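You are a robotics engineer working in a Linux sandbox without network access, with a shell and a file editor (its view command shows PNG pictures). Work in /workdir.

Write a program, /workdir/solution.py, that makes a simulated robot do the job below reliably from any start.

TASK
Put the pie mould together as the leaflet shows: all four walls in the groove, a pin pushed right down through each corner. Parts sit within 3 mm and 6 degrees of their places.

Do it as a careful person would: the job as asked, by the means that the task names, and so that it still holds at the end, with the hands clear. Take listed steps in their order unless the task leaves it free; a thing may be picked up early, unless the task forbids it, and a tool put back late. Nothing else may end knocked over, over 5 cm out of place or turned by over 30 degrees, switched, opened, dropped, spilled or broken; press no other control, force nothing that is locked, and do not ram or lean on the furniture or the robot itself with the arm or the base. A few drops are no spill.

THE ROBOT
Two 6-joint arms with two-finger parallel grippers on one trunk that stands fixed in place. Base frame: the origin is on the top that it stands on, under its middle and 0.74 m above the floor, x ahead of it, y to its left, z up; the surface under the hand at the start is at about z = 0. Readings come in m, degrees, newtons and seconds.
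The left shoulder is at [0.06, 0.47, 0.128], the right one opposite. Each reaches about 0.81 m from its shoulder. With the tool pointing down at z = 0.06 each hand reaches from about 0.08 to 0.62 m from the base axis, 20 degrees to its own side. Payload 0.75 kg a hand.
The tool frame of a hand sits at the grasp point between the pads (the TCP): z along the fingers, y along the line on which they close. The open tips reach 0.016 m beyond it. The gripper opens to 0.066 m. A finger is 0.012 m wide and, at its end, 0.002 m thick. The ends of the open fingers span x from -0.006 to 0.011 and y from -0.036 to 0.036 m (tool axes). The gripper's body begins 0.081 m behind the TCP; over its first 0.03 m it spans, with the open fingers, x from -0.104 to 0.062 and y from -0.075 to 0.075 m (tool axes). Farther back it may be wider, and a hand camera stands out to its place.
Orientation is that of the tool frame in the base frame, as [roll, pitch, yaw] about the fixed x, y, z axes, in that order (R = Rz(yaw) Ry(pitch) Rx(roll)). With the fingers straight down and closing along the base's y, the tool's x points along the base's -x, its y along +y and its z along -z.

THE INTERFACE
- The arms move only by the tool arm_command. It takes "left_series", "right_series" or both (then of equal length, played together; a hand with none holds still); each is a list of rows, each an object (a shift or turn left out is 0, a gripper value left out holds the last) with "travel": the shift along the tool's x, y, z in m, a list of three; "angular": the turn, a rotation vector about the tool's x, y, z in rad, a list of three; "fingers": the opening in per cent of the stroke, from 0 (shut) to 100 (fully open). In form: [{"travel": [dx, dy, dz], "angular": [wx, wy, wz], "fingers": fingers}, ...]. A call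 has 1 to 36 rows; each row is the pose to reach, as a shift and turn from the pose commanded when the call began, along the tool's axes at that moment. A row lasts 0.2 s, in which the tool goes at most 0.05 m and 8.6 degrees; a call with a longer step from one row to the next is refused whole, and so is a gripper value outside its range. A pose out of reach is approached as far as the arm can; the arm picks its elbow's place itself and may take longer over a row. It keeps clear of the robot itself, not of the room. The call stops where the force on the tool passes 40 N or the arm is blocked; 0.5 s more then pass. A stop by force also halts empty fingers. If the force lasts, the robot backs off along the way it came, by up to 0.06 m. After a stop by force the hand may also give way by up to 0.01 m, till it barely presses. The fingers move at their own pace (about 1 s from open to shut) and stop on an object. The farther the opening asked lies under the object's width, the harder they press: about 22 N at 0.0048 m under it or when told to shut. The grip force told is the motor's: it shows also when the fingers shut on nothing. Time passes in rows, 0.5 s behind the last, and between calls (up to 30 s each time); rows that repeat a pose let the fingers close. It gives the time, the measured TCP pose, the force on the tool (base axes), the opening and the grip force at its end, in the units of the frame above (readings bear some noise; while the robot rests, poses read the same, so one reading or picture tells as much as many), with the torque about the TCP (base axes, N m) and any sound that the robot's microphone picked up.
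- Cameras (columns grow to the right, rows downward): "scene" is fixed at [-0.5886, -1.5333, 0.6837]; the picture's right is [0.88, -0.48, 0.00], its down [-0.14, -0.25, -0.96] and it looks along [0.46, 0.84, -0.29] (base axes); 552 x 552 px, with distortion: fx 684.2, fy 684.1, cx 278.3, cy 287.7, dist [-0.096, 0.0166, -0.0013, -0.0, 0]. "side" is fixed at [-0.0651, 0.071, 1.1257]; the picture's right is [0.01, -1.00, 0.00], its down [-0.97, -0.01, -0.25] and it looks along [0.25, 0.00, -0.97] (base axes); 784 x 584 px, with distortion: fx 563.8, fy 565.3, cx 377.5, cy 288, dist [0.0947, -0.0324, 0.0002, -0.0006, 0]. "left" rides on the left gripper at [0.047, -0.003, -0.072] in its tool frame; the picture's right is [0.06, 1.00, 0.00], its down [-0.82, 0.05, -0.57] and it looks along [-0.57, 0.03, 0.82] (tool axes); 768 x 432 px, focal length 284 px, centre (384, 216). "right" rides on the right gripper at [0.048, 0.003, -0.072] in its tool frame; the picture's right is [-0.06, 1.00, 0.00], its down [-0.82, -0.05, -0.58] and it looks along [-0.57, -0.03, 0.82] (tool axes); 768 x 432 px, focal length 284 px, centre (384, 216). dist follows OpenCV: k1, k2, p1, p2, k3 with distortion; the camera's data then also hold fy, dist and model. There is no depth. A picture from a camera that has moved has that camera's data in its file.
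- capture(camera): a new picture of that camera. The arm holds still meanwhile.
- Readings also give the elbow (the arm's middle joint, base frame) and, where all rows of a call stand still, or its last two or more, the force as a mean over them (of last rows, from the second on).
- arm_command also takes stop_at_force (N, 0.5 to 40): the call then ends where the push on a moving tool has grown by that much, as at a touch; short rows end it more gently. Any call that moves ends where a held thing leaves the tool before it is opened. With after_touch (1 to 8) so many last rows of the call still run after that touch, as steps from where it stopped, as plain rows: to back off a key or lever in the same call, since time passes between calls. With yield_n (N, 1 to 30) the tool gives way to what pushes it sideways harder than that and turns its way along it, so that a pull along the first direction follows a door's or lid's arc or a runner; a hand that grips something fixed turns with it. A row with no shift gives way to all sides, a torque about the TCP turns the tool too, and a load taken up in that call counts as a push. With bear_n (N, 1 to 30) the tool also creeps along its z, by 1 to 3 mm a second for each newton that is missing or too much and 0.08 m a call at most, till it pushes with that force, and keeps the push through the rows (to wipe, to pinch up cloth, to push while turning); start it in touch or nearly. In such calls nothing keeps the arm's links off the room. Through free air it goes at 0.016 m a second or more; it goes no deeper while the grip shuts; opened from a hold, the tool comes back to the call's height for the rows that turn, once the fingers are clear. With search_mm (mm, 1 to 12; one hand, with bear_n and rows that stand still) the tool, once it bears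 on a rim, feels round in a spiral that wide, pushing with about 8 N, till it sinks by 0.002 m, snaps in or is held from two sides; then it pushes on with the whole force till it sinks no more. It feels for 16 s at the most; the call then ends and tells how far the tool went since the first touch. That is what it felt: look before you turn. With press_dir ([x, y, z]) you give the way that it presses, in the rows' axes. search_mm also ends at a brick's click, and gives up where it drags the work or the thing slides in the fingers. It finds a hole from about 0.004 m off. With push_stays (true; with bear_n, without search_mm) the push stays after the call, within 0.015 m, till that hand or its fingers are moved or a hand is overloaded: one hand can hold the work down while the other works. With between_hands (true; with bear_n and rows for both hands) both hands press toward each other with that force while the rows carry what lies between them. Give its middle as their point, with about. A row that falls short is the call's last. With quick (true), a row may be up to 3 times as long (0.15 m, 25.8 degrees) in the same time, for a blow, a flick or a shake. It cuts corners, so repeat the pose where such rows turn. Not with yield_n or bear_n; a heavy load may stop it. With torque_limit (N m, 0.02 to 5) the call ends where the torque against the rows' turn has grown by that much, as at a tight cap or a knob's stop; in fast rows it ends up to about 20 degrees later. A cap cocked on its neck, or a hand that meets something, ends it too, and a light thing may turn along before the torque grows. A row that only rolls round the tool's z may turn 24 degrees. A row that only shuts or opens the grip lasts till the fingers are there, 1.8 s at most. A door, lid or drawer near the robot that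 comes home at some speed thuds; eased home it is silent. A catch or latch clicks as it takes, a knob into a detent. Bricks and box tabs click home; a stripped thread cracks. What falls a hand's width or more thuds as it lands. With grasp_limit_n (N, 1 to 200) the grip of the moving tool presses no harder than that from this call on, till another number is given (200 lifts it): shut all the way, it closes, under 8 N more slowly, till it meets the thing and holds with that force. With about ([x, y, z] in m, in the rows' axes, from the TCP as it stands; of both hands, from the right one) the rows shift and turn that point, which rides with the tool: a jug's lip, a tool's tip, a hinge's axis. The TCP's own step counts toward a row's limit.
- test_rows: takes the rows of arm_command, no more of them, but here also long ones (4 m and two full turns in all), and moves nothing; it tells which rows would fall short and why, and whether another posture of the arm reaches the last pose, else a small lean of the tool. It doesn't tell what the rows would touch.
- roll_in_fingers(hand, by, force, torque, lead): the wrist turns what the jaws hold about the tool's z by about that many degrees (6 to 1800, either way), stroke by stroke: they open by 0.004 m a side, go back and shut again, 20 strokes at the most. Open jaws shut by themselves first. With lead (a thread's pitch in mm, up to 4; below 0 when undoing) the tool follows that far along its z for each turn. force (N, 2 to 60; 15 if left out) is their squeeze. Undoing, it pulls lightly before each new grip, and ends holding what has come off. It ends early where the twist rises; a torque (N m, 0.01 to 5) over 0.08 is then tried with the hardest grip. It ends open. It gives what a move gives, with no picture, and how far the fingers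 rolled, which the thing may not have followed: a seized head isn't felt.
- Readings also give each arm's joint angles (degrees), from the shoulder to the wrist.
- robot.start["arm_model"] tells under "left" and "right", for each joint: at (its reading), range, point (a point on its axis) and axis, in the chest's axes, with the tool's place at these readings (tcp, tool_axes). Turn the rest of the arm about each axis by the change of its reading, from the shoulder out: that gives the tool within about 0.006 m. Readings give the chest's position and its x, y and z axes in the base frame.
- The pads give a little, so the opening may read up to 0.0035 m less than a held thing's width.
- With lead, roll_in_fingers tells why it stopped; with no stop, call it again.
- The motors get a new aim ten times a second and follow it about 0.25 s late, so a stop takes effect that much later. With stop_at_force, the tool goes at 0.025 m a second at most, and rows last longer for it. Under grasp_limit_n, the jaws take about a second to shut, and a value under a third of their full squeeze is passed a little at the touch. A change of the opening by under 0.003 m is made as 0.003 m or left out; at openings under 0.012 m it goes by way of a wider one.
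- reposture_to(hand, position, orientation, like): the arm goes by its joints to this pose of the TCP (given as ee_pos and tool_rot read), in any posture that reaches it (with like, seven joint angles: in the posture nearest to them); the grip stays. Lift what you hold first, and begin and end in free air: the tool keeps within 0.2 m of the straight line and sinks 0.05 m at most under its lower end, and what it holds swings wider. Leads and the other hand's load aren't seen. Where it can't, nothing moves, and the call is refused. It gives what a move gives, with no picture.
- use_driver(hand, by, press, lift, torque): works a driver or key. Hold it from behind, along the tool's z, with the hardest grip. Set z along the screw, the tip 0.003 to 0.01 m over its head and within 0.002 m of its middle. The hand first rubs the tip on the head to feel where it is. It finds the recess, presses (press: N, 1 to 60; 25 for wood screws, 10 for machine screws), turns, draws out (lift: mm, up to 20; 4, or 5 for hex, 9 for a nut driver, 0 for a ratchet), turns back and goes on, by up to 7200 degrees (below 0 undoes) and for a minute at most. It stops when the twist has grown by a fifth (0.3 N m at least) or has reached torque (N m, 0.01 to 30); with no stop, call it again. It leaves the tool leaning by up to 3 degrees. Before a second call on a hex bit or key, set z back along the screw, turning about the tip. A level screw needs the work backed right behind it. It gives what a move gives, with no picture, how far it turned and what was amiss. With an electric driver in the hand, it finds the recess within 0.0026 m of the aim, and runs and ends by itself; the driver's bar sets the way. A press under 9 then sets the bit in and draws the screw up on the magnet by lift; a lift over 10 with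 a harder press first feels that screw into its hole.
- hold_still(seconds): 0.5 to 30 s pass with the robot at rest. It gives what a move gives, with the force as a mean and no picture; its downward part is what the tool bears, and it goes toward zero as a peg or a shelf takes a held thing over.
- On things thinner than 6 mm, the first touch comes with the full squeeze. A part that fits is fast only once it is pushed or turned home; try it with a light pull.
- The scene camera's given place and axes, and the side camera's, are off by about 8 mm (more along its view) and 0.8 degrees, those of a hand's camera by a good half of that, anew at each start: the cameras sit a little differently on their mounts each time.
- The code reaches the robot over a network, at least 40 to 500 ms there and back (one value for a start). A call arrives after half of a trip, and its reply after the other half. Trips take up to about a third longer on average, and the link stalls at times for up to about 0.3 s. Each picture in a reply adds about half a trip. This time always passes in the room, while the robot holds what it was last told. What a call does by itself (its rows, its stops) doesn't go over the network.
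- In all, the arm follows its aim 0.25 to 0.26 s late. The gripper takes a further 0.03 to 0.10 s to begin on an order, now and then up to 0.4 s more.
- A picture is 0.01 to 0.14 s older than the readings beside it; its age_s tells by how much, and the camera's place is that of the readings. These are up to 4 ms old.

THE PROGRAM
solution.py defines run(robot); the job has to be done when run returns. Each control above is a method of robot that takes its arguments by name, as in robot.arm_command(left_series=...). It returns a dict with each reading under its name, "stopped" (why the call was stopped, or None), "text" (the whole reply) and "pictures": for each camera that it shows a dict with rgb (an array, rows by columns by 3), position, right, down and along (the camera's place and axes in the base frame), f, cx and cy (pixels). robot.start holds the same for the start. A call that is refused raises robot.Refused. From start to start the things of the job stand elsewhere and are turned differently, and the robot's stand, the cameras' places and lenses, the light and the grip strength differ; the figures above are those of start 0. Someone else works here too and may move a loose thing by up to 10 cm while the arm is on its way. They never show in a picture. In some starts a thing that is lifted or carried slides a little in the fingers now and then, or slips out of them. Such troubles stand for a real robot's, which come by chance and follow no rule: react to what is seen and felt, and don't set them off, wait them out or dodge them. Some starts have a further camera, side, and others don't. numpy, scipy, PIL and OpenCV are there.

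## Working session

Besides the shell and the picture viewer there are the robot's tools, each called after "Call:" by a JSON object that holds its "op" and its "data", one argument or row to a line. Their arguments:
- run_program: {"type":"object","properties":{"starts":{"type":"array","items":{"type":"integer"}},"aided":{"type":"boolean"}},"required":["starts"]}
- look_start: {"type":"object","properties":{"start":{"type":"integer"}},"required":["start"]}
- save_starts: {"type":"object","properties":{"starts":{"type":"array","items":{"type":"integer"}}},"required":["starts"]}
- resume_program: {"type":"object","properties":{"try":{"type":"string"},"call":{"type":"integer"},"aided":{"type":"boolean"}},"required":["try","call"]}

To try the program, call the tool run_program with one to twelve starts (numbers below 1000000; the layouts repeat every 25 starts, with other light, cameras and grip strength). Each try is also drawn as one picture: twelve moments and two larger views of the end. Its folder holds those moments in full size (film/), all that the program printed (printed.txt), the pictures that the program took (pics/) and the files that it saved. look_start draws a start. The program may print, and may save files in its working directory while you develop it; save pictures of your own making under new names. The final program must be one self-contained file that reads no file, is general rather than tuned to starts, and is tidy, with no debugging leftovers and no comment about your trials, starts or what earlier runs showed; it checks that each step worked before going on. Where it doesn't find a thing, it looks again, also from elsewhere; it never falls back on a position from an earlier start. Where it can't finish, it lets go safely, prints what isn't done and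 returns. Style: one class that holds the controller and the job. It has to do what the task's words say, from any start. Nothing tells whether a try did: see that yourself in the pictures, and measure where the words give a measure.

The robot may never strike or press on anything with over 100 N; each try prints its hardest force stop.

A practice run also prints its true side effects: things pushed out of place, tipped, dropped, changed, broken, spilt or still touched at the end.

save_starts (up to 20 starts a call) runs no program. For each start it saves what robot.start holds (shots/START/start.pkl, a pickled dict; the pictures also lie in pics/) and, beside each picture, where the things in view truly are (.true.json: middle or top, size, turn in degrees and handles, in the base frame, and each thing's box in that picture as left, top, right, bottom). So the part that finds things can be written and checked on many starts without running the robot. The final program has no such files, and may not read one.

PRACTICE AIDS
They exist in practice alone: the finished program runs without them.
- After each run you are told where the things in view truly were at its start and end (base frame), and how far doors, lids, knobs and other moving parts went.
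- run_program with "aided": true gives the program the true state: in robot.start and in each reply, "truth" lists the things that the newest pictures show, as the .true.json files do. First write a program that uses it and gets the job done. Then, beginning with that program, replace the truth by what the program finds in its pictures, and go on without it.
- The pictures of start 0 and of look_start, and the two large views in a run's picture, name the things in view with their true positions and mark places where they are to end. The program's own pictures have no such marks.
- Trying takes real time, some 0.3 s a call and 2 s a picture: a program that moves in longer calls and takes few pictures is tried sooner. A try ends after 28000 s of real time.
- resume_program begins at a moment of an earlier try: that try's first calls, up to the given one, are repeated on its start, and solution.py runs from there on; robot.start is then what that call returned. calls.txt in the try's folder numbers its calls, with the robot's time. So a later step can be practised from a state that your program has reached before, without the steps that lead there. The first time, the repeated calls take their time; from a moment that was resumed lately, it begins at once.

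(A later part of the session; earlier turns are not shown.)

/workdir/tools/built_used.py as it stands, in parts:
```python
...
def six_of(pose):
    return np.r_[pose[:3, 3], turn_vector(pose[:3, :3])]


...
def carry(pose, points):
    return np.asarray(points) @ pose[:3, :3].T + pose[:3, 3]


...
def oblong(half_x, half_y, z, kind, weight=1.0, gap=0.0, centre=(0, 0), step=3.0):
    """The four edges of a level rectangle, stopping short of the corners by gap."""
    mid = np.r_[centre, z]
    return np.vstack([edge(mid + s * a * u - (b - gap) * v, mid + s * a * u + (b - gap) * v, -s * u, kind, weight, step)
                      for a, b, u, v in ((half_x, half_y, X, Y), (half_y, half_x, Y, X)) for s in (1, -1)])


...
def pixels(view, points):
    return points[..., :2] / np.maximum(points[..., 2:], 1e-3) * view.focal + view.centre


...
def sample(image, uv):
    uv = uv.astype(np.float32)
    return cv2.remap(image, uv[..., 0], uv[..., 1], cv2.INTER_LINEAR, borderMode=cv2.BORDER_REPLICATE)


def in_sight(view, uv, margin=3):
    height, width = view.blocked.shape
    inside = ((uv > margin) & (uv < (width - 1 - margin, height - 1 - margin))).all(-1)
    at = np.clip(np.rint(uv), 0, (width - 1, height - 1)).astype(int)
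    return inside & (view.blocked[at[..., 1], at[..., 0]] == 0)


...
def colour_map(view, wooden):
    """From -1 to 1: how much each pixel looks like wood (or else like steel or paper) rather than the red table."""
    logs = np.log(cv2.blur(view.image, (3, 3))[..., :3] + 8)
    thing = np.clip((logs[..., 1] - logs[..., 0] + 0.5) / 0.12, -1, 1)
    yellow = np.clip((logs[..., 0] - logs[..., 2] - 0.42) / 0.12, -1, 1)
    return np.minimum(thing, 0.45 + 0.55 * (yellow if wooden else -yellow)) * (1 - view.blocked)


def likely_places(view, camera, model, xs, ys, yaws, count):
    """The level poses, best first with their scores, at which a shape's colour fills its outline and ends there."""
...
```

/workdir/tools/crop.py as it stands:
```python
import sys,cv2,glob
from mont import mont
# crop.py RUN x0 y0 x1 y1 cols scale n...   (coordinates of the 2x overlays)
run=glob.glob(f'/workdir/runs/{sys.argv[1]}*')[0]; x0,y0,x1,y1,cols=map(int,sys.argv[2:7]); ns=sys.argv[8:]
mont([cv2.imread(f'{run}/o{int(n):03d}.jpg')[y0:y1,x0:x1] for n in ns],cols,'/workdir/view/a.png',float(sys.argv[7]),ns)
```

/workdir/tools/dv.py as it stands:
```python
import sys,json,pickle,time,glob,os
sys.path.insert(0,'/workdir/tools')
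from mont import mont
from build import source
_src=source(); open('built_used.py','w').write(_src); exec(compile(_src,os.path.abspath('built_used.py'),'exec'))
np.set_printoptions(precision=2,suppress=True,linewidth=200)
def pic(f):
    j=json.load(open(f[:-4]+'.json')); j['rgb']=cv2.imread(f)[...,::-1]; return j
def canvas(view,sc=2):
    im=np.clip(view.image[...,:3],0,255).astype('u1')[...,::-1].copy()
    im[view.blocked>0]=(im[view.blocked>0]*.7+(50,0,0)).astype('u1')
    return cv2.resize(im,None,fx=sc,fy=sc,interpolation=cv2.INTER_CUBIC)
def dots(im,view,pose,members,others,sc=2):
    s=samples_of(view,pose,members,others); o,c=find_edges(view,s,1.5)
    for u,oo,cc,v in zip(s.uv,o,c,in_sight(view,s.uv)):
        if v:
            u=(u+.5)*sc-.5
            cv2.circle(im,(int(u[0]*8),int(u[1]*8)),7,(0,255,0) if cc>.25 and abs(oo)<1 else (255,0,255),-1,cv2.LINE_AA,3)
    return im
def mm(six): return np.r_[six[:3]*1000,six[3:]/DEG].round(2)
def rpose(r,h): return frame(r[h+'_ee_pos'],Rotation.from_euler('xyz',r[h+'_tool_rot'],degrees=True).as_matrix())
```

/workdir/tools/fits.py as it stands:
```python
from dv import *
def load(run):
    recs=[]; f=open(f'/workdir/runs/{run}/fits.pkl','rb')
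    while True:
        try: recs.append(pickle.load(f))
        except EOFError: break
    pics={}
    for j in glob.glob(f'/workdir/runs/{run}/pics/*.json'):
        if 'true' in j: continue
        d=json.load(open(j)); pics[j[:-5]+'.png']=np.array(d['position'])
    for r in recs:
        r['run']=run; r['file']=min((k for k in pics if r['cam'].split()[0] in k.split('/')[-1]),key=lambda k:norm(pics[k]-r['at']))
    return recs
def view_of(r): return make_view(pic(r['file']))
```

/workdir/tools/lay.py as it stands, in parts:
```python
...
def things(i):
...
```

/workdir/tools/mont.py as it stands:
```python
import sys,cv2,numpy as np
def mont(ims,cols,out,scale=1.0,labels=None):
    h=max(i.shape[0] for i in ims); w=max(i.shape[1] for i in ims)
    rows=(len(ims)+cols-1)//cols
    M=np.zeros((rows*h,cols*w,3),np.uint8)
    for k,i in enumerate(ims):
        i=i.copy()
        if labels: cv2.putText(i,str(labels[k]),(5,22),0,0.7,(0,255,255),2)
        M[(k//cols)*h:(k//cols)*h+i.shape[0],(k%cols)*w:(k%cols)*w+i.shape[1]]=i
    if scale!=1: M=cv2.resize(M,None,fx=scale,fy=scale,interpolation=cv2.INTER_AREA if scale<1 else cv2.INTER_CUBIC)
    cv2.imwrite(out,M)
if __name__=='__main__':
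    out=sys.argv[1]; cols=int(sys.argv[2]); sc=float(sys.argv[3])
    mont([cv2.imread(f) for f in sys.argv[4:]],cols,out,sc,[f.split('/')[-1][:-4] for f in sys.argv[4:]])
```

Call:
{"op": "run_program", "data": {
  "starts": [94,95,96,97,98,99,100,101,102,103,104,105],
  "aided": true
}}

```text
start 94: the program ran to its end; ended at 582 s after 344 calls; force stops 0; side effects: none; picture: runs/040_start94/film.png
truly, at the start (base frame, m): mould base middle [0.171, 0.08, 0.007], turned 63.0 degrees; short mould wall middle [0.045, 0.304, 0.052], turned 105.0 degrees; long mould wall middle [0.195, -0.233, 0.052], turned 62.0 degrees; short mould wall middle [-0.013, 0.288, 0.052], turned 105.0 degrees; long mould wall middle [0.142, -0.205, 0.052], turned 62.0 degrees; corner pin middle [0.202, 0.25, 0.058], turned 66.0 degrees; corner pin middle [0.223, 0.29, 0.058], turned 66.0 degrees; corner pin middle [0.242, 0.331, 0.058], turned 66.0 degrees; corner pin middle [0.262, 0.375, 0.058], turned 66.0 degrees; pin block middle [0.232, 0.313, 0.018], turned 66.0 degrees; wide rack middle [0.168, -0.219, 0.015], turned 62.0 degrees; narrow rack middle [0.016, 0.296, 0.015], turned 105.0 degrees
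truly, at the end (base frame, m): mould base middle [0.17, 0.077, 0.007], turned 63.0 degrees; short mould wall middle [0.129, -0.004, 0.044], turned 153.0 degrees; long mould wall middle [0.203, 0.061, 0.044], turned 63.0 degrees; short mould wall middle [0.211, 0.16, 0.044], turned 154.0 degrees; long mould wall middle [0.137, 0.094, 0.044], turned 63.0 degrees; corner pin middle [0.179, 0.176, 0.058], turned 62.0 degrees; corner pin middle [0.162, -0.021, 0.058], turned 64.0 degrees; corner pin middle [0.244, 0.143, 0.058], turned 63.0 degrees; corner pin middle [0.096, 0.013, 0.058], turned 63.0 degrees; pin block middle [0.231, 0.313, 0.018], turned 66.0 degrees; wide rack middle [0.169, -0.219, 0.015], turned 63.0 degrees; narrow rack middle [0.017, 0.297, 0.015], turned 106.0 degrees
The mould is together.

start 95: the program ran to its end; ended at 781 s after 414 calls; force stops 0; side effects: none; picture: runs/040_start95/film.png
truly, at the start (base frame, m): mould base middle [0.268, 0.069, 0.007], turned -106.0 degrees; short mould wall middle [0.227, -0.17, 0.052], turned -76.0 degrees; long mould wall middle [0.034, 0.254, 0.052], turned -101.0 degrees; short mould wall middle [0.285, -0.156, 0.052], turned -76.0 degrees; long mould wall middle [0.093, 0.242, 0.052], turned -101.0 degrees; corner pin middle [0.07, -0.138, 0.058], turned -77.0 degrees; corner pin middle [0.077, -0.182, 0.058], turned -77.0 degrees; corner pin middle [0.088, -0.226, 0.058], turned -77.0 degrees; corner pin middle [0.099, -0.272, 0.058], turned -77.0 degrees; leaflet middle [0.489, 0.149, 0.133], turned -92.0 degrees; narrow rack middle [0.256, -0.163, 0.015], turned -76.0 degrees; wide rack middle [0.064, 0.248, 0.015], turned -101.0 degrees; pin block middle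 [0.084, -0.205, 0.018], turned -77.0 degrees
truly, at the end (base frame, m): mould base middle [0.146, -0.016, 0.007], turned -77.0 degrees; short mould wall middle [0.125, 0.073, 0.044], turned -167.0 degrees; long mould wall middle [0.11, -0.025, 0.044], turned -77.0 degrees; short mould wall middle [0.167, -0.106, 0.044], turned -166.0 degrees; long mould wall middle [0.182, -0.008, 0.044], turned -77.0 degrees; corner pin middle [0.132, -0.115, 0.058], turned -77.0 degrees; corner pin middle [0.161, 0.08, 0.058], turned -77.0 degrees; corner pin middle [0.203, -0.097, 0.058], turned -77.0 degrees; corner pin middle [0.089, 0.065, 0.058], turned -76.0 degrees; wide rack middle [0.063, 0.248, 0.015], turned -101.0 degrees; narrow rack middle [0.253, -0.164, 0.015], turned -76.0 degrees; leaflet middle [0.489, 0.149, 0.133], turned -92.0 degrees; pin block middle [0.084, -0.209, 0.018], turned -77.0 degrees
The mould is together.

start 96: the program ran to its end; ended at 434 s after 224 calls; force stops 0; side effects: none; picture: runs/040_start96/film.png
truly, at the start (base frame, m): mould base middle [0.206, 0.099, 0.007], turned -3.0 degrees; short mould wall middle [0.059, 0.254, 0.052], turned 89.0 degrees; long mould wall middle [0.212, -0.24, 0.052], turned 92.0 degrees; short mould wall middle [-0.001, 0.256, 0.052], turned 89.0 degrees; long mould wall middle [0.152, -0.242, 0.052], turned 92.0 degrees; corner pin middle [0.317, 0.209, 0.058], turned 117.0 degrees; corner pin middle [0.299, 0.251, 0.058], turned 117.0 degrees; corner pin middle [0.278, 0.291, 0.058], turned 117.0 degrees; corner pin middle [0.256, 0.333, 0.058], turned 117.0 degrees; pin block middle [0.286, 0.271, 0.018], turned 117.0 degrees; wide rack middle [0.182, -0.241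, 0.015], turned 92.0 degrees; narrow rack middle [0.029, 0.255, 0.015], turned 89.0 degrees
truly, at the end (base frame, m): mould base middle [0.186, 0.073, 0.007], turned 36.0 degrees; short mould wall middle [0.061, 0.257, 0.052], turned 90.0 degrees; long mould wall middle [0.212, -0.24, 0.052], turned 92.0 degrees; short mould wall middle [0.043, 0.173, 0.009], turned 165.0 degrees; long mould wall middle [0.152, -0.242, 0.052], turned 92.0 degrees; corner pin middle [0.317, 0.209, 0.058], turned 117.0 degrees; corner pin middle [0.299, 0.251, 0.058], turned 117.0 degrees; corner pin middle [0.278, 0.291, 0.058], turned 117.0 degrees; corner pin middle [0.256, 0.333, 0.058], turned 117.0 degrees; pin block middle [0.286, 0.271, 0.018], turned 117.0 degrees; wide rack middle [0.182, -0.241, 0.015], turned 92.0 degrees; narrow rack middle [0.03, 0.255, 0.015], turned 90.0 degrees
Setback: short wall 1 has slipped out of the fingers.
Setback: short wall 1 is not to be seen in the narrow rack.
Setback: the fingers missed short wall 1.
Setback: short wall 1 is not to be seen in the narrow rack.
Setback: the fingers missed short wall 1.
Setback: short wall 1 is not to be seen in the narrow rack.
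Setback: the fingers missed short wall 1.
Setback: short wall 1 is not to be seen in the narrow rack.
Setback: the fingers missed short wall 1.
Setback: short wall 1 is not to be seen in the narrow rack.
Setback: the fingers missed short wall 1.
Setback: short wall 1 is not to be seen in the narrow rack.
Setback: the fingers missed short wall 1.
Setback: short wall 1 is not to be seen in the narrow rack.
Setback: the fingers missed short wall 1.
Setback: short wall 1 is not to be seen in the narrow rack.
Not put in: short wall, short wall, long wall, long wall, pin, pin, pin, pin.

start 97: the program ran to its end; ended at 836 s after 430 calls; force stops 0; side effects: none; picture: runs/040_start97/film.png
truly, at the start (base frame, m): mould base middle [0.19, 0.116, 0.007], turned -4.0 degrees; short mould wall middle [0.189, -0.179, 0.052], turned -98.0 degrees; long mould wall middle [0.186, 0.377, 0.052], turned -109.0 degrees; short mould wall middle [0.249, -0.188, 0.052], turned -98.0 degrees; long mould wall middle [0.243, 0.357, 0.052], turned -109.0 degrees; corner pin middle [0.1, -0.13, 0.058], turned -118.0 degrees; corner pin middle [0.077, -0.169, 0.058], turned -118.0 degrees; corner pin middle [0.055, -0.208, 0.058], turned -118.0 degrees; corner pin middle [0.033, -0.25, 0.058], turned -118.0 degrees; leaflet middle [0.437, 0.018, 0.133], turned -83.0 degrees; narrow rack middle [0.219, -0.184, 0.015], turned -98.0 degrees; pin block middle [0.067, -0.19, 0.018], turned -118.0 degrees; wide rack middle [0.214, 0.367, 0.015], turned -109.0 degrees
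truly, at the end (base frame, m): mould base middle [0.196, -0.03, 0.007], turned -25.0 degrees; short mould wall middle [0.112, 0.008, 0.044], turned -115.0 degrees; long mould wall middle [0.18, -0.064, 0.044], turned -25.0 degrees; short mould wall middle [0.279, -0.069, 0.044], turned -116.0 degrees; long mould wall middle [0.212, 0.003, 0.044], turned -25.0 degrees; corner pin middle [0.264, -0.103, 0.058], turned 155.0 degrees; corner pin middle [0.128, 0.042, 0.058], turned -24.0 degrees; corner pin middle [0.295, -0.036, 0.058], turned 156.0 degrees; corner pin middle [0.096, -0.025, 0.058], turned -24.0 degrees; wide rack middle [0.212, 0.368, 0.015], turned -109.0 degrees; narrow rack middle [0.219, -0.184, 0.015], turned -98.0 degrees
The mould is together.

start 98: the program ran to its end; ended at 883 s after 468 calls; force stops 0; side effects: none; picture: runs/040_start98/film.png
truly, at the start (base frame, m): mould base middle [0.179, 0.019, 0.007], turned 91.0 degrees; short mould wall middle [0.175, -0.151, 0.052], turned -94.0 degrees; long mould wall middle [0.155, 0.311, 0.052], turned -107.0 degrees; short mould wall middle [0.235, -0.155, 0.052], turned -94.0 degrees; long mould wall middle [0.213, 0.294, 0.052], turned -107.0 degrees; corner pin middle [0.091, -0.154, 0.058], turned -112.0 degrees; corner pin middle [0.072, -0.195, 0.058], turned -112.0 degrees; corner pin middle [0.055, -0.237, 0.058], turned -112.0 degrees; corner pin middle [0.037, -0.281, 0.058], turned -112.0 degrees; leaflet middle [0.451, 0.011, 0.133], turned -71.0 degrees; narrow rack middle [0.205, -0.153, 0.015], turned -94.0 degrees; wide rack middle [0.184, 0.303, 0.015], turned -107.0 degrees; pin block middle [0.064, -0.218, 0.018], turned -112.0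 degrees
truly, at the end (base frame, m): mould base middle [0.128, 0.013, 0.007], turned 111.0 degrees; short mould wall middle [0.096, 0.099, 0.044], turned -159.0 degrees; long mould wall middle [0.094, 0.0, 0.044], turned -69.0 degrees; short mould wall middle [0.161, -0.073, 0.044], turned -159.0 degrees; long mould wall middle [0.163, 0.026, 0.044], turned -69.0 degrees; corner pin middle [0.128, -0.085, 0.058], turned -69.0 degrees; corner pin middle [0.13, 0.113, 0.058], turned -69.0 degrees; corner pin middle [0.195, -0.06, 0.058], turned -68.0 degrees; corner pin middle [0.061, 0.086, 0.058], turned 118.0 degrees; wide rack middle [0.185, 0.302, 0.015], turned -106.0 degrees; narrow rack middle [0.205, -0.153, 0.015], turned -94.0 degrees; pin block middle [0.062, -0.218, 0.018], turned -112.0 degrees
The mould is together.

start 99: the program ran to its end; ended at 759 s after 414 calls; force stops 0; side effects: none; picture: runs/040_start99/film.png
truly, at the start (base frame, m): mould base middle [0.214, 0.006, 0.007], turned -103.0 degrees; short mould wall middle [0.156, -0.266, 0.052], turned -97.0 degrees; long mould wall middle [-0.004, 0.203, 0.052], turned -73.0 degrees; short mould wall middle [0.216, -0.273, 0.052], turned -97.0 degrees; long mould wall middle [0.053, 0.221, 0.052], turned -73.0 degrees; corner pin middle [0.015, -0.113, 0.058], turned -67.0 degrees; corner pin middle [0.03, -0.156, 0.058], turned -67.0 degrees; corner pin middle [0.048, -0.197, 0.058], turned -67.0 degrees; corner pin middle [0.066, -0.241, 0.058], turned -67.0 degrees; leaflet middle [0.404, -0.013, 0.133], turned -91.0 degrees; narrow rack middle [0.186, -0.27, 0.015], turned -97.0 degrees; pin block middle [0.041, -0.177, 0.018], turned -67.0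 degrees; wide rack middle [0.025, 0.212, 0.015], turned -73.0 degrees
truly, at the end (base frame, m): mould base middle [0.164, -0.061, 0.007], turned -93.0 degrees; short mould wall middle [0.17, 0.031, 0.044], turned 176.0 degrees; long mould wall middle [0.127, -0.058, 0.044], turned -93.0 degrees; short mould wall middle [0.158, -0.152, 0.044], turned 176.0 degrees; long mould wall middle [0.201, -0.063, 0.044], turned -93.0 degrees; corner pin middle [0.122, -0.15, 0.058], turned -93.0 degrees; corner pin middle [0.207, 0.029, 0.058], turned -92.0 degrees; corner pin middle [0.196, -0.155, 0.058], turned -94.0 degrees; corner pin middle [0.133, 0.033, 0.058], turned -94.0 degrees; narrow rack middle [0.185, -0.27, 0.015], turned -97.0 degrees
The mould is together.

start 100: the program ran to its end; ended at 757 s after 426 calls; force stops 0; side effects: none; picture: runs/040_start100/film.png
truly, at the start (base frame, m): mould base middle [0.159, 0.019, 0.007], turned 88.0 degrees; short mould wall middle [0.26, -0.29, 0.052], turned -61.0 degrees; long mould wall middle [0.132, 0.275, 0.052], turned -81.0 degrees; short mould wall middle [0.312, -0.261, 0.052], turned -61.0 degrees; long mould wall middle [0.191, 0.285, 0.052], turned -81.0 degrees; corner pin middle [0.042, -0.1, 0.058], turned -95.0 degrees; corner pin middle [0.035, -0.145, 0.058], turned -95.0 degrees; corner pin middle [0.031, -0.19, 0.058], turned -95.0 degrees; corner pin middle [0.027, -0.237, 0.058], turned -95.0 degrees; wide rack middle [0.161, 0.28, 0.015], turned -81.0 degrees; narrow rack middle [0.286, -0.276, 0.015], turned -61.0 degrees; leaflet middle [0.491, -0.119, 0.133], turned -94.0 degrees
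truly, at the end (base frame, m): mould base middle [0.135, -0.077, 0.007], turned 88.0 degrees; short mould wall middle [0.139, 0.015, 0.044], turned 179.0 degrees; long mould wall middle [0.098, -0.076, 0.044], turned -92.0 degrees; short mould wall middle [0.133, -0.169, 0.044], turned 178.0 degrees; long mould wall middle [0.172, -0.078, 0.044], turned -92.0 degrees; corner pin middle [0.096, -0.167, 0.058], turned -92.0 degrees; corner pin middle [0.176, 0.013, 0.058], turned -92.0 degrees; corner pin middle [0.17, -0.17, 0.058], turned -92.0 degrees; corner pin middle [0.101, 0.016, 0.058], turned -92.0 degrees; narrow rack middle [0.285, -0.276, 0.015], turned -61.0 degrees; wide rack middle [0.161, 0.28, 0.015], turned -81.0 degrees
Setback: the base has been moved.
Setback: the base has been moved.
The mould is together.

start 101: the program ran to its end; ended at 774 s after 406 calls; force stops 0; side effects: none; picture: runs/040_start101/film.png
truly, at the start (base frame, m): mould base middle [0.175, 0.012, 0.007], turned 36.0 degrees; short mould wall middle [0.285, -0.249, 0.052], turned -93.0 degrees; long mould wall middle [0.221, 0.307, 0.052], turned -127.0 degrees; short mould wall middle [0.345, -0.252, 0.052], turned -93.0 degrees; long mould wall middle [0.27, 0.271, 0.052], turned -127.0 degrees; corner pin middle [0.1, -0.183, 0.058], turned -106.0 degrees; corner pin middle [0.085, -0.225, 0.058], turned -106.0 degrees; corner pin middle [0.072, -0.268, 0.058], turned -106.0 degrees; corner pin middle [0.058, -0.314, 0.058], turned -106.0 degrees; narrow rack middle [0.315, -0.25, 0.015], turned -93.0 degrees; wide rack middle [0.246, 0.289, 0.015], turned -127.0 degrees; leaflet middle [0.502, 0.038, 0.133], turned -95.0 degrees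; pin block middle [0.079, -0.248, 0.018], turned -106.0 degrees
truly, at the end (base frame, m): mould base middle [0.147, -0.032, 0.007], turned 55.0 degrees; short mould wall middle [0.2, 0.043, 0.044], turned -35.0 degrees; long mould wall middle [0.116, -0.011, 0.044], turned -125.0 degrees; short mould wall middle [0.094, -0.107, 0.044], turned -35.0 degrees; long mould wall middle [0.177, -0.053, 0.044], turned -125.0 degrees; corner pin middle [0.064, -0.086, 0.058], turned -125.0 degrees; corner pin middle [0.23, 0.022, 0.058], turned -125.0 degrees; corner pin middle [0.124, -0.128, 0.058], turned -125.0 degrees; corner pin middle [0.169, 0.064, 0.058], turned 56.0 degrees; wide rack middle [0.245, 0.289, 0.015], turned -126.0 degrees; narrow rack middle [0.314, -0.251, 0.015], turned -94.0 degrees; pin block middle [0.079, -0.252, 0.018], turned -106.0 degrees
The mould is together.

start 102: the program ran to its end; ended at 861 s after 406 calls; force stops 0; side effects: none; picture: runs/040_start102/film.png
truly, at the start (base frame, m): mould base middle [0.244, -0.044, 0.007], turned 47.0 degrees; short mould wall middle [0.206, -0.215, 0.052], turned -91.0 degrees; long mould wall middle [0.195, 0.281, 0.052], turned -74.0 degrees; short mould wall middle [0.266, -0.216, 0.052], turned -91.0 degrees; long mould wall middle [0.253, 0.297, 0.052], turned -74.0 degrees; corner pin middle [0.011, -0.099, 0.058], turned -80.0 degrees; corner pin middle [0.016, -0.144, 0.058], turned -80.0 degrees; corner pin middle [0.024, -0.188, 0.058], turned -80.0 degrees; corner pin middle [0.032, -0.235, 0.058], turned -80.0 degrees; leaflet middle [0.504, -0.111, 0.133], turned -92.0 degrees; narrow rack middle [0.236, -0.215, 0.015], turned -91.0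 degrees; wide rack middle [0.224, 0.289, 0.015], turned -74.0 degrees; pin block middle [0.021, -0.167, 0.018], turned -80.0 degrees
truly, at the end (base frame, m): mould base middle [0.167, -0.031, 0.007], turned 46.0 degrees; short mould wall middle [0.231, 0.035, 0.044], turned -44.0 degrees; long mould wall middle [0.141, -0.005, 0.044], turned -134.0 degrees; short mould wall middle [0.104, -0.097, 0.044], turned -44.0 degrees; long mould wall middle [0.195, -0.056, 0.044], turned -134.0 degrees; corner pin middle [0.078, -0.072, 0.058], turned -134.0 degrees; corner pin middle [0.259, 0.009, 0.058], turned -134.0 degrees; corner pin middle [0.131, -0.122, 0.058], turned -134.0 degrees; corner pin middle [0.204, 0.061, 0.058], turned -133.0 degrees; wide rack middle [0.225, 0.289, 0.015], turned -74.0 degrees; narrow rack middle [0.233, -0.216, 0.015], turned -90.0 degrees
The mould is together.

start 103: the program ran to its end; ended at 1069 s after 471 calls; force stops 0; side effects: none; picture: runs/040_start103/film.png
truly, at the start (base frame, m): mould base middle [0.195, 0.041, 0.007], turned -21.0 degrees; short mould wall middle [0.148, 0.237, 0.052], turned 73.0 degrees; long mould wall middle [0.067, -0.19, 0.052], turned 103.0 degrees; short mould wall middle [0.091, 0.255, 0.052], turned 73.0 degrees; long mould wall middle [0.009, -0.203, 0.052], turned 103.0 degrees; corner pin middle [0.263, 0.25, 0.058], turned 79.0 degrees; corner pin middle [0.274, 0.294, 0.058], turned 79.0 degrees; corner pin middle [0.283, 0.338, 0.058], turned 79.0 degrees; corner pin middle [0.292, 0.385, 0.058], turned 79.0 degrees; pin block middle [0.278, 0.318, 0.018], turned 79.0 degrees; wide rack middle [0.038, -0.196, 0.015], turned 103.0 degrees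; narrow rack middle [0.12, 0.246, 0.015], turned 73.0 degrees
truly, at the end (base frame, m): mould base middle [0.159, 0.06, 0.007], turned -58.0 degrees; short mould wall middle [0.208, -0.019, 0.044], turned 31.0 degrees; long mould wall middle [0.191, 0.078, 0.044], turned 122.0 degrees; short mould wall middle [0.11, 0.138, 0.044], turned 32.0 degrees; long mould wall middle [0.127, 0.04, 0.044], turned 122.0 degrees; corner pin middle [0.079, 0.118, 0.058], turned 121.0 degrees; corner pin middle [0.24, 0.0, 0.058], turned 122.0 degrees; corner pin middle [0.142, 0.156, 0.058], turned 121.0 degrees; corner pin middle [0.175, -0.037, 0.058], turned 122.0 degrees; pin block middle [0.276, 0.318, 0.018], turned 80.0 degrees; narrow rack middle [0.118, 0.247, 0.015], turned 73.0 degrees
Setback: short wall 1 has slipped out of the fingers.
The mould is together.

start 104: the program ran to its end; ended at 2375 s after 930 calls; force stops 0; side effects: none; picture: runs/040_start104/film.png
truly, at the start (base frame, m): mould base middle [0.224, 0.051, 0.007], turned -63.0 degrees; short mould wall middle [0.089, 0.261, 0.052], turned 70.0 degrees; long mould wall middle [0.151, -0.222, 0.052], turned 90.0 degrees; short mould wall middle [0.032, 0.282, 0.052], turned 70.0 degrees; long mould wall middle [0.091, -0.221, 0.052], turned 90.0 degrees; corner pin middle [0.226, 0.257, 0.058], turned 75.0 degrees; corner pin middle [0.241, 0.299, 0.058], turned 75.0 degrees; corner pin middle [0.253, 0.343, 0.058], turned 75.0 degrees; corner pin middle [0.266, 0.389, 0.058], turned 75.0 degrees; pin block middle [0.246, 0.323, 0.018], turned 75.0 degrees; wide rack middle [0.121, -0.221, 0.015], turned 90.0 degrees; narrow rack middle [0.061, 0.271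, 0.015], turned 70.0 degrees
truly, at the end (base frame, m): mould base middle [0.164, 0.064, 0.007], turned -62.0 degrees; short mould wall middle [0.206, -0.017, 0.044], turned 27.0 degrees; long mould wall middle [0.197, 0.082, 0.044], turned 118.0 degrees; short mould wall middle [0.122, 0.146, 0.044], turned 28.0 degrees; long mould wall middle [0.131, 0.047, 0.044], turned 118.0 degrees; corner pin middle [0.089, 0.129, 0.058], turned 118.0 degrees; corner pin middle [0.239, 0.001, 0.058], turned 119.0 degrees; corner pin middle [0.154, 0.164, 0.058], turned 118.0 degrees; corner pin middle [0.174, -0.034, 0.058], turned 118.0 degrees; pin block middle [0.245, 0.326, 0.018], turned 75.0 degrees; narrow rack middle [0.061, 0.271, 0.015], turned 70.0 degrees; wide rack middle [0.121, -0.221, 0.015], turned 90.0 degrees
Setback: not found: pin block.
Setback: not found: pin block.
Setback: not found: pin block.
Setback: not found: pin block.
Setback: not found: pin block.
Setback: not found: pin block.
Setback: not found: pin block.
Setback: not found: pin block.
Setback: pin 3 does not go down.
The mould is together.

start 105: the program ran to its end; ended at 886 s after 474 calls; force stops 0; side effects: none; picture: runs/040_start105/film.png
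truly, at the start (base frame, m): mould base middle [0.191, -0.005, 0.007], turned 34.0 degrees; short mould wall middle [0.007, 0.223, 0.052], turned 77.0 degrees; long mould wall middle [0.25, -0.264, 0.052], turned 100.0 degrees; short mould wall middle [-0.051, 0.237, 0.052], turned 77.0 degrees; long mould wall middle [0.191, -0.274, 0.052], turned 100.0 degrees; corner pin middle [0.32, 0.203, 0.058], turned 105.0 degrees; corner pin middle [0.311, 0.248, 0.058], turned 105.0 degrees; corner pin middle [0.3, 0.291, 0.058], turned 105.0 degrees; corner pin middle [0.288, 0.337, 0.058], turned 105.0 degrees; pin block middle [0.304, 0.27, 0.018], turned 105.0 degrees; wide rack middle [0.221, -0.269, 0.015], turned 100.0 degrees; narrow rack middle [-0.022, 0.23, 0.015], turned 77.0 degrees
truly, at the end (base frame, m): mould base middle [0.198, 0.027, 0.007], turned 59.0 degrees; short mould wall middle [0.151, -0.052, 0.044], turned 149.0 degrees; long mould wall middle [0.23, 0.008, 0.044], turned 59.0 degrees; short mould wall middle [0.246, 0.106, 0.044], turned 149.0 degrees; long mould wall middle [0.167, 0.046, 0.044], turned 59.0 degrees; corner pin middle [0.215, 0.125, 0.058], turned 59.0 degrees; corner pin middle [0.182, -0.071, 0.058], turned 60.0 degrees; corner pin middle [0.277, 0.087, 0.058], turned 59.0 degrees; corner pin middle [0.12, -0.032, 0.058], turned 59.0 degrees; pin block middle [0.304, 0.272, 0.018], turned 105.0 degrees; wide rack middle [0.219, -0.27, 0.015], turned 99.0 degrees
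Setback: long wall 1 has slipped out of the fingers.
Setback: pin 4 has slipped out of the fingers.
The mould is together.
```

```bash
cd /workdir; python tools/summ.py 040
```

```text
94 OK 1.4/1/2 slide 0 str 1 back 0 BAD 4 mis 1 halt 0 noent 0 leant 0 0.649
95 OK 2.0/1/0 slide 2 str 3 back 0 BAD 6 mis 1 halt 0 noent 0 leant 0 0.652 fetch 121
96 FAIL n8 ['short[  7 222  52] yaw36 tilt2', 'long [-163 -269   52] yaw56 tilt0', 'short[-57 165   9] yaw39 tilt83'] 290.6/81/83 slide 1 str 0 back 0 BAD 37 mis 7 halt 0 noent 0 leant 0 0.607 [seat_wall left short wall 1 #54: short wall 1 has slipped out of the fingers #55] [fetch left short wall 1 #57: short wall 1 is not to be seen in the narrow rack #62] [fetch left short wall 1 #65: the fingers missed short wall 1 #74] [fetch left short wall 1 #78: short wall 1 is not to be seen in the narrow rack #82] [fetch left short wall 1 #85: the fingers missed short wall 1 #98]
97 OK 1.1/1/0 slide 1 str 4 back 0 BAD 7 mis 0 halt 0 noent 0 leant 0 0.609
98 FAIL n8 ['corne[92 36 58] yaw7 tilt1'] 1.9/7/1 slide 1 str 5 back 0 BAD 4 mis 4 halt 0 noent 0 leant 0 0.617
99 OK 1.5/1/1 slide 1 str 3 back 0 BAD 6 mis 2 halt 0 noent 0 leant 0 0.642
100 OK 1.4/1/0 slide 1 str 4 back 0 BAD 6 mis 2 halt 0 noent 0 leant 0 0.651 fetch 135 [slide_base right #12: the base has been moved #16] [seat_wall right short wall 1 #31: the base has been moved #33]
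101 OK 0.8/1/0 slide 1 str 3 back 0 BAD 6 mis 0 halt 0 noent 0 leant 0 0.626
102 OK 1.6/1/0 slide 1 str 2 back 0 BAD 5 mis 1 halt 0 noent 0 leant 0 0.634
103 OK 1.8/1/0 slide 1 str 5 back 0 BAD 5 mis 1 halt 0 noent 0 leant 0 0.617 [fetch left short wall 1 #29: short wall 1 has slipped out of the fingers #39]
104 OK 1.5/1/1 slide 1 str 2 back 0 BAD 78 mis 3 halt 0 noent 2 leant 0 0.628 [find #6: not found: pin block #54] [find #61: not found: pin block #109] [find #116: not found: pin block #164] [find #171: not found: pin block #219] [find #226: not found: pin block #274]
105 OK 1.4/1/0 slide 1 str 3 back 0 BAD 9 mis 6 halt 0 noent 0 leant 0 0.607 [fetch right long wall 1 #107: long wall 1 has slipped out of the fingers #117] [fetch left pin 4 #419: pin 4 has slipped out of the fingers #429]
```

```bash
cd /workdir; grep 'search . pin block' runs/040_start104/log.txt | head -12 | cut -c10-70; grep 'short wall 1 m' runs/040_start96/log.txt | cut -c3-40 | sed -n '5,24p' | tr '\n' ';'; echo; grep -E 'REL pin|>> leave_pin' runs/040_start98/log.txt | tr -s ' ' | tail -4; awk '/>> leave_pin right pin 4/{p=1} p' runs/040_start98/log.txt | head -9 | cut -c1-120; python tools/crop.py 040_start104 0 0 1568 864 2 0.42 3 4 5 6
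```

```text
s pin block merit 1.24 m 0.43 n 265 at [239. 326.] 75
l pin block None
r pin block None
l pin block None
r pin block merit 0.92 m 0.41 n 215 at [252. 324.] 74
l pin block None
r pin block None
l pin block None
r pin block None
l pin block None
r pin block None
l pin block None
o16 l short wall 1 m 0.25 n 106 |x| 0.;o17 l short wall 1 m 0.18 n 110 |x| 1.;o18 l short wall 1 m 0.37 n 95 |x| 1.1;o19 l short wall 1 m 0.17 n 100 |x| 0.;o20 l short wall 1 m 0.11 n 108 |x| 1.;o21 l short wall 1 m 0.14 n 113 |x| 0.;o22 l short wall 1 m 0.19 n 110 |x| 1.;o23 l short wall 1 m 0.35 n 77 |x| 1.5;o24 l short wall 1 m 0.13 n 105 |x| 0.;o25 l short wall 1 m 0.10 n 111 |x| 1.;o26 l short wall 1 m 0.18 n 108 |x| 0.;o27 l short wall 1 m 0.17 n 109 |x| 1.;o28 l short wall 1 m 0.36 n 91 |x| 1.0;o29 l short wall 1 m 0.18 n 105 |x| 2.;o30 l short wall 1 m 0.11 n 108 |x| 0.;o31 l short wall 1 m 0.21 n 107 |x| 2.;o32 l short wall 1 m 0.19 n 109 |x| 1.;o33 l short wall 1 m 0.31 n 96 |x| 1.6;o34 l short wall 1 m 0.18 n 110 |x| 1.;o35 l short wall 1 m 0.11 n 108 |x| 1.;
REL pin 3 [-0.1 -0.4 -1.1 -0.3 -0.1 -0.9]
REL pin 4 [ 33. -20. 105.4 0.6 0.5 -0.4]
>> leave_pin right pin 4 #462
REL pin 4 [ 0.3 -0.8 -0.8 0.2 0.1 -0.3]
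>> leave_pin right pin 4 #462
   grip r (0.016,) 0.0159 [-0.3  0.6  0.8]
    f r 7 err [ 0.5  0.3  0.6 -0.  -0.1  0. ] [ 0.  -0.7 -1.1] 0.0159 z 0.143 e 99 
  o139 r base m 0.71 n 122 |x| 0.4 d [ 0.   0.   0.   0.1 -0.1  0.2] 
  o139 r pin 4 m 0.54 n 51 |x| 0.7 d [ 0.3 -0.8 -0.8  0.2  0.1 -0.3] 
REL pin 4 [ 0.3 -0.8 -0.8  0.2  0.1 -0.3]
  o140 r mouth m 0.50 n 23 |x| 0.0 d [ 0.1 -0.2  0.   0.   0.   0. ] 
    f r 28 err [-3.2 -0.6 -0.5  1.4  0.1  0.4] [ 1.8 -0.2  0.8] 0.0159 z 0.299 e 101 
truth  [('mould', [0.128, 0.013, 0.007], 111.0, 0), ('short', [0.096, 0.099, 0.044], -159.0, 0), ('long ', [0.094, 0.0, 
```

View /workdir/view/a.png

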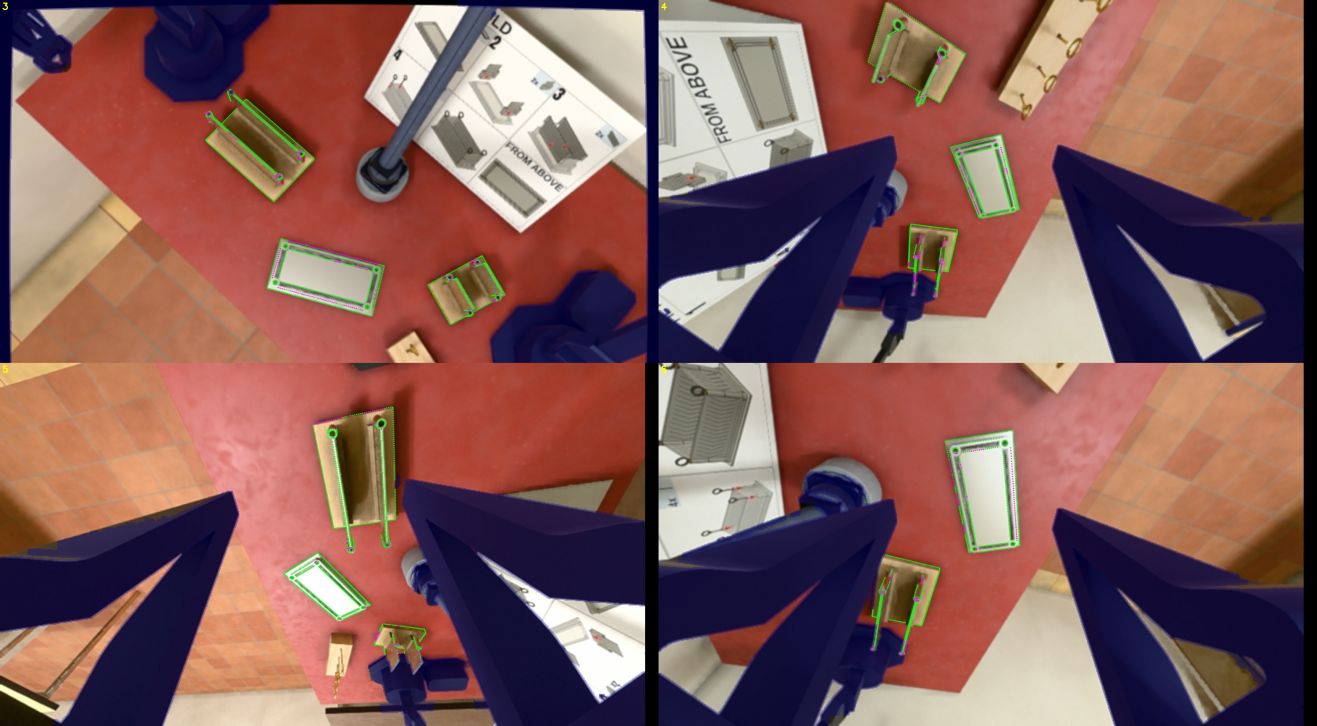

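```bash
cd /workdir; cat > tools/t53.py <<'E'
from fits import *
R=load('040_start104'); ims=[]
for n in (4,5,8,10):
    r=[r for r in R if r['n']==n][0]; v=view_of(r); c=colour_map(v,True)
    ims+= [canvas(v,1),cv2.cvtColor(((c+1)*127).astype('u1'),cv2.COLOR_GRAY2BGR)]
    print(n,[(mm(six_of(p))[[0,1,5]].round(),round(float(s),2)) for p,s in likely_places(v,v.pose,'pin block',np.arange(-.1,.44,.01),np.arange(-.5,.5,.01),np.radians(np.arange(0,180,7.5)),2)])
mont(ims[:2]+ims[4:],2,'/workdir/view/a.png',.7)
from lay import things
P={}
for L in range(25):
    t=things(L)
    for k in ('mould base','short mould wall','long mould wall','corner pin'):
        q=np.array([x['centre'][:2] for x in t[k]]); P.setdefault(k,[]).append(np.abs(q.mean(0)*(0,1))+q.mean(0)*(1,0))
for k in P: print(k,np.min(P[k],0),np.max(P[k],0))
E
cd tools; python t53.py
```

```text
4 [(array([ 130., -130.,   68.]), 0.66), (array([ 140., -130.,  120.]), 0.64)]
5 [(array([  90., -230.,   90.]), 0.64), (array([ 120., -230.,   90.]), 0.54)]
8 [(array([ 160., -150.,  105.]), 0.55), (array([ 160., -120.,   98.]), 0.46)]
10 [(array([ 50., 310., 165.]), 0.51), (array([ 80., 300.,   8.]), 0.5)]
mould base [0.07 0.  ] [0.27 0.14]
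short mould wall [-0.03  0.14] [0.31 0.3 ]
long mould wall [0.02 0.12] [0.25 0.39]
corner pin [0.02 0.17] [0.3  0.35]
```

View /workdir/view/a.png

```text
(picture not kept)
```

```bash
cd /workdir; cat > tools/t54.py <<'E'
from fits import *
S={'pin block':[],'base':[],'table':[],'narrow rack':[]}
for d in sorted(glob.glob('/workdir/runs/0[34]*')):
    if not os.path.exists(d+'/fits.pkl') or d.split('/')[-1][:3] not in('032','036','040'): continue
    seen={}
    for r in load(os.path.basename(d)):
        if r['name'] in S and r['match']>.5 and seen.setdefault((r['name'],r['cam']),0)<1:
            seen[r['name'],r['cam']]+=1
            v=view_of(r); L=np.log(cv2.blur(v.image,(3,3))[...,:3]+8); (_,_,lo),(hx,hy,hi)=SHAPES[r['name']].bounds
            def at(p):
                uv=pixels(v,carry(r['result'],p)); ok=in_sight(v,uv)
                if ok.sum()<6: return
                c=sample(L,uv[None])[0][ok]; return np.c_[c[:,1]-c[:,0],c[:,0]-c[:,2],c[:,1]-c[:,2]]
            c=at(np.array([(a*(hx-.012),b*(hy-.012),hi if r['name']!='narrow rack' else .012) for a in np.linspace(-1,1,7) for b in(-1,1)]))
            if c is not None: S[r['name']].append(np.median(c,0))
            c=at(oblong(hx*1000+22,hy*1000+22,0,0,step=20)[:,:3])
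            if c is not None: S['table'].append(np.median(c,0))
for k,a in S.items(): print(k,len(a),'G-R, R-B, G-B\n',np.percentile(a,[0,5,50,95,100],axis=0).T)
E
cd tools; python t54.py
```

```text
pin block 82 G-R, R-B, G-B
 [[-0.31 -0.27 -0.2  -0.15 -0.08]
 [ 0.16  0.4   0.53  0.65  0.71]
 [ 0.08  0.26  0.33  0.41  0.43]]
base 89 G-R, R-B, G-B
 [[-0.96 -0.71 -0.1  -0.03 -0.01]
 [ 0.05  0.12  0.29  0.98  1.31]
 [ 0.03  0.08  0.18  0.37  0.55]]
table 236 G-R, R-B, G-B
 [[-1.05 -0.99 -0.84 -0.58 -0.19]
 [ 0.53  0.71  1.1   1.45  1.64]
 [-0.    0.11  0.28  0.46  0.65]]
narrow rack 60 G-R, R-B, G-B
 [[-0.36 -0.31 -0.24 -0.2  -0.16]
 [ 0.46  0.55  0.68  0.85  1.19]
 [ 0.31  0.33  0.44  0.55  0.62]]
```

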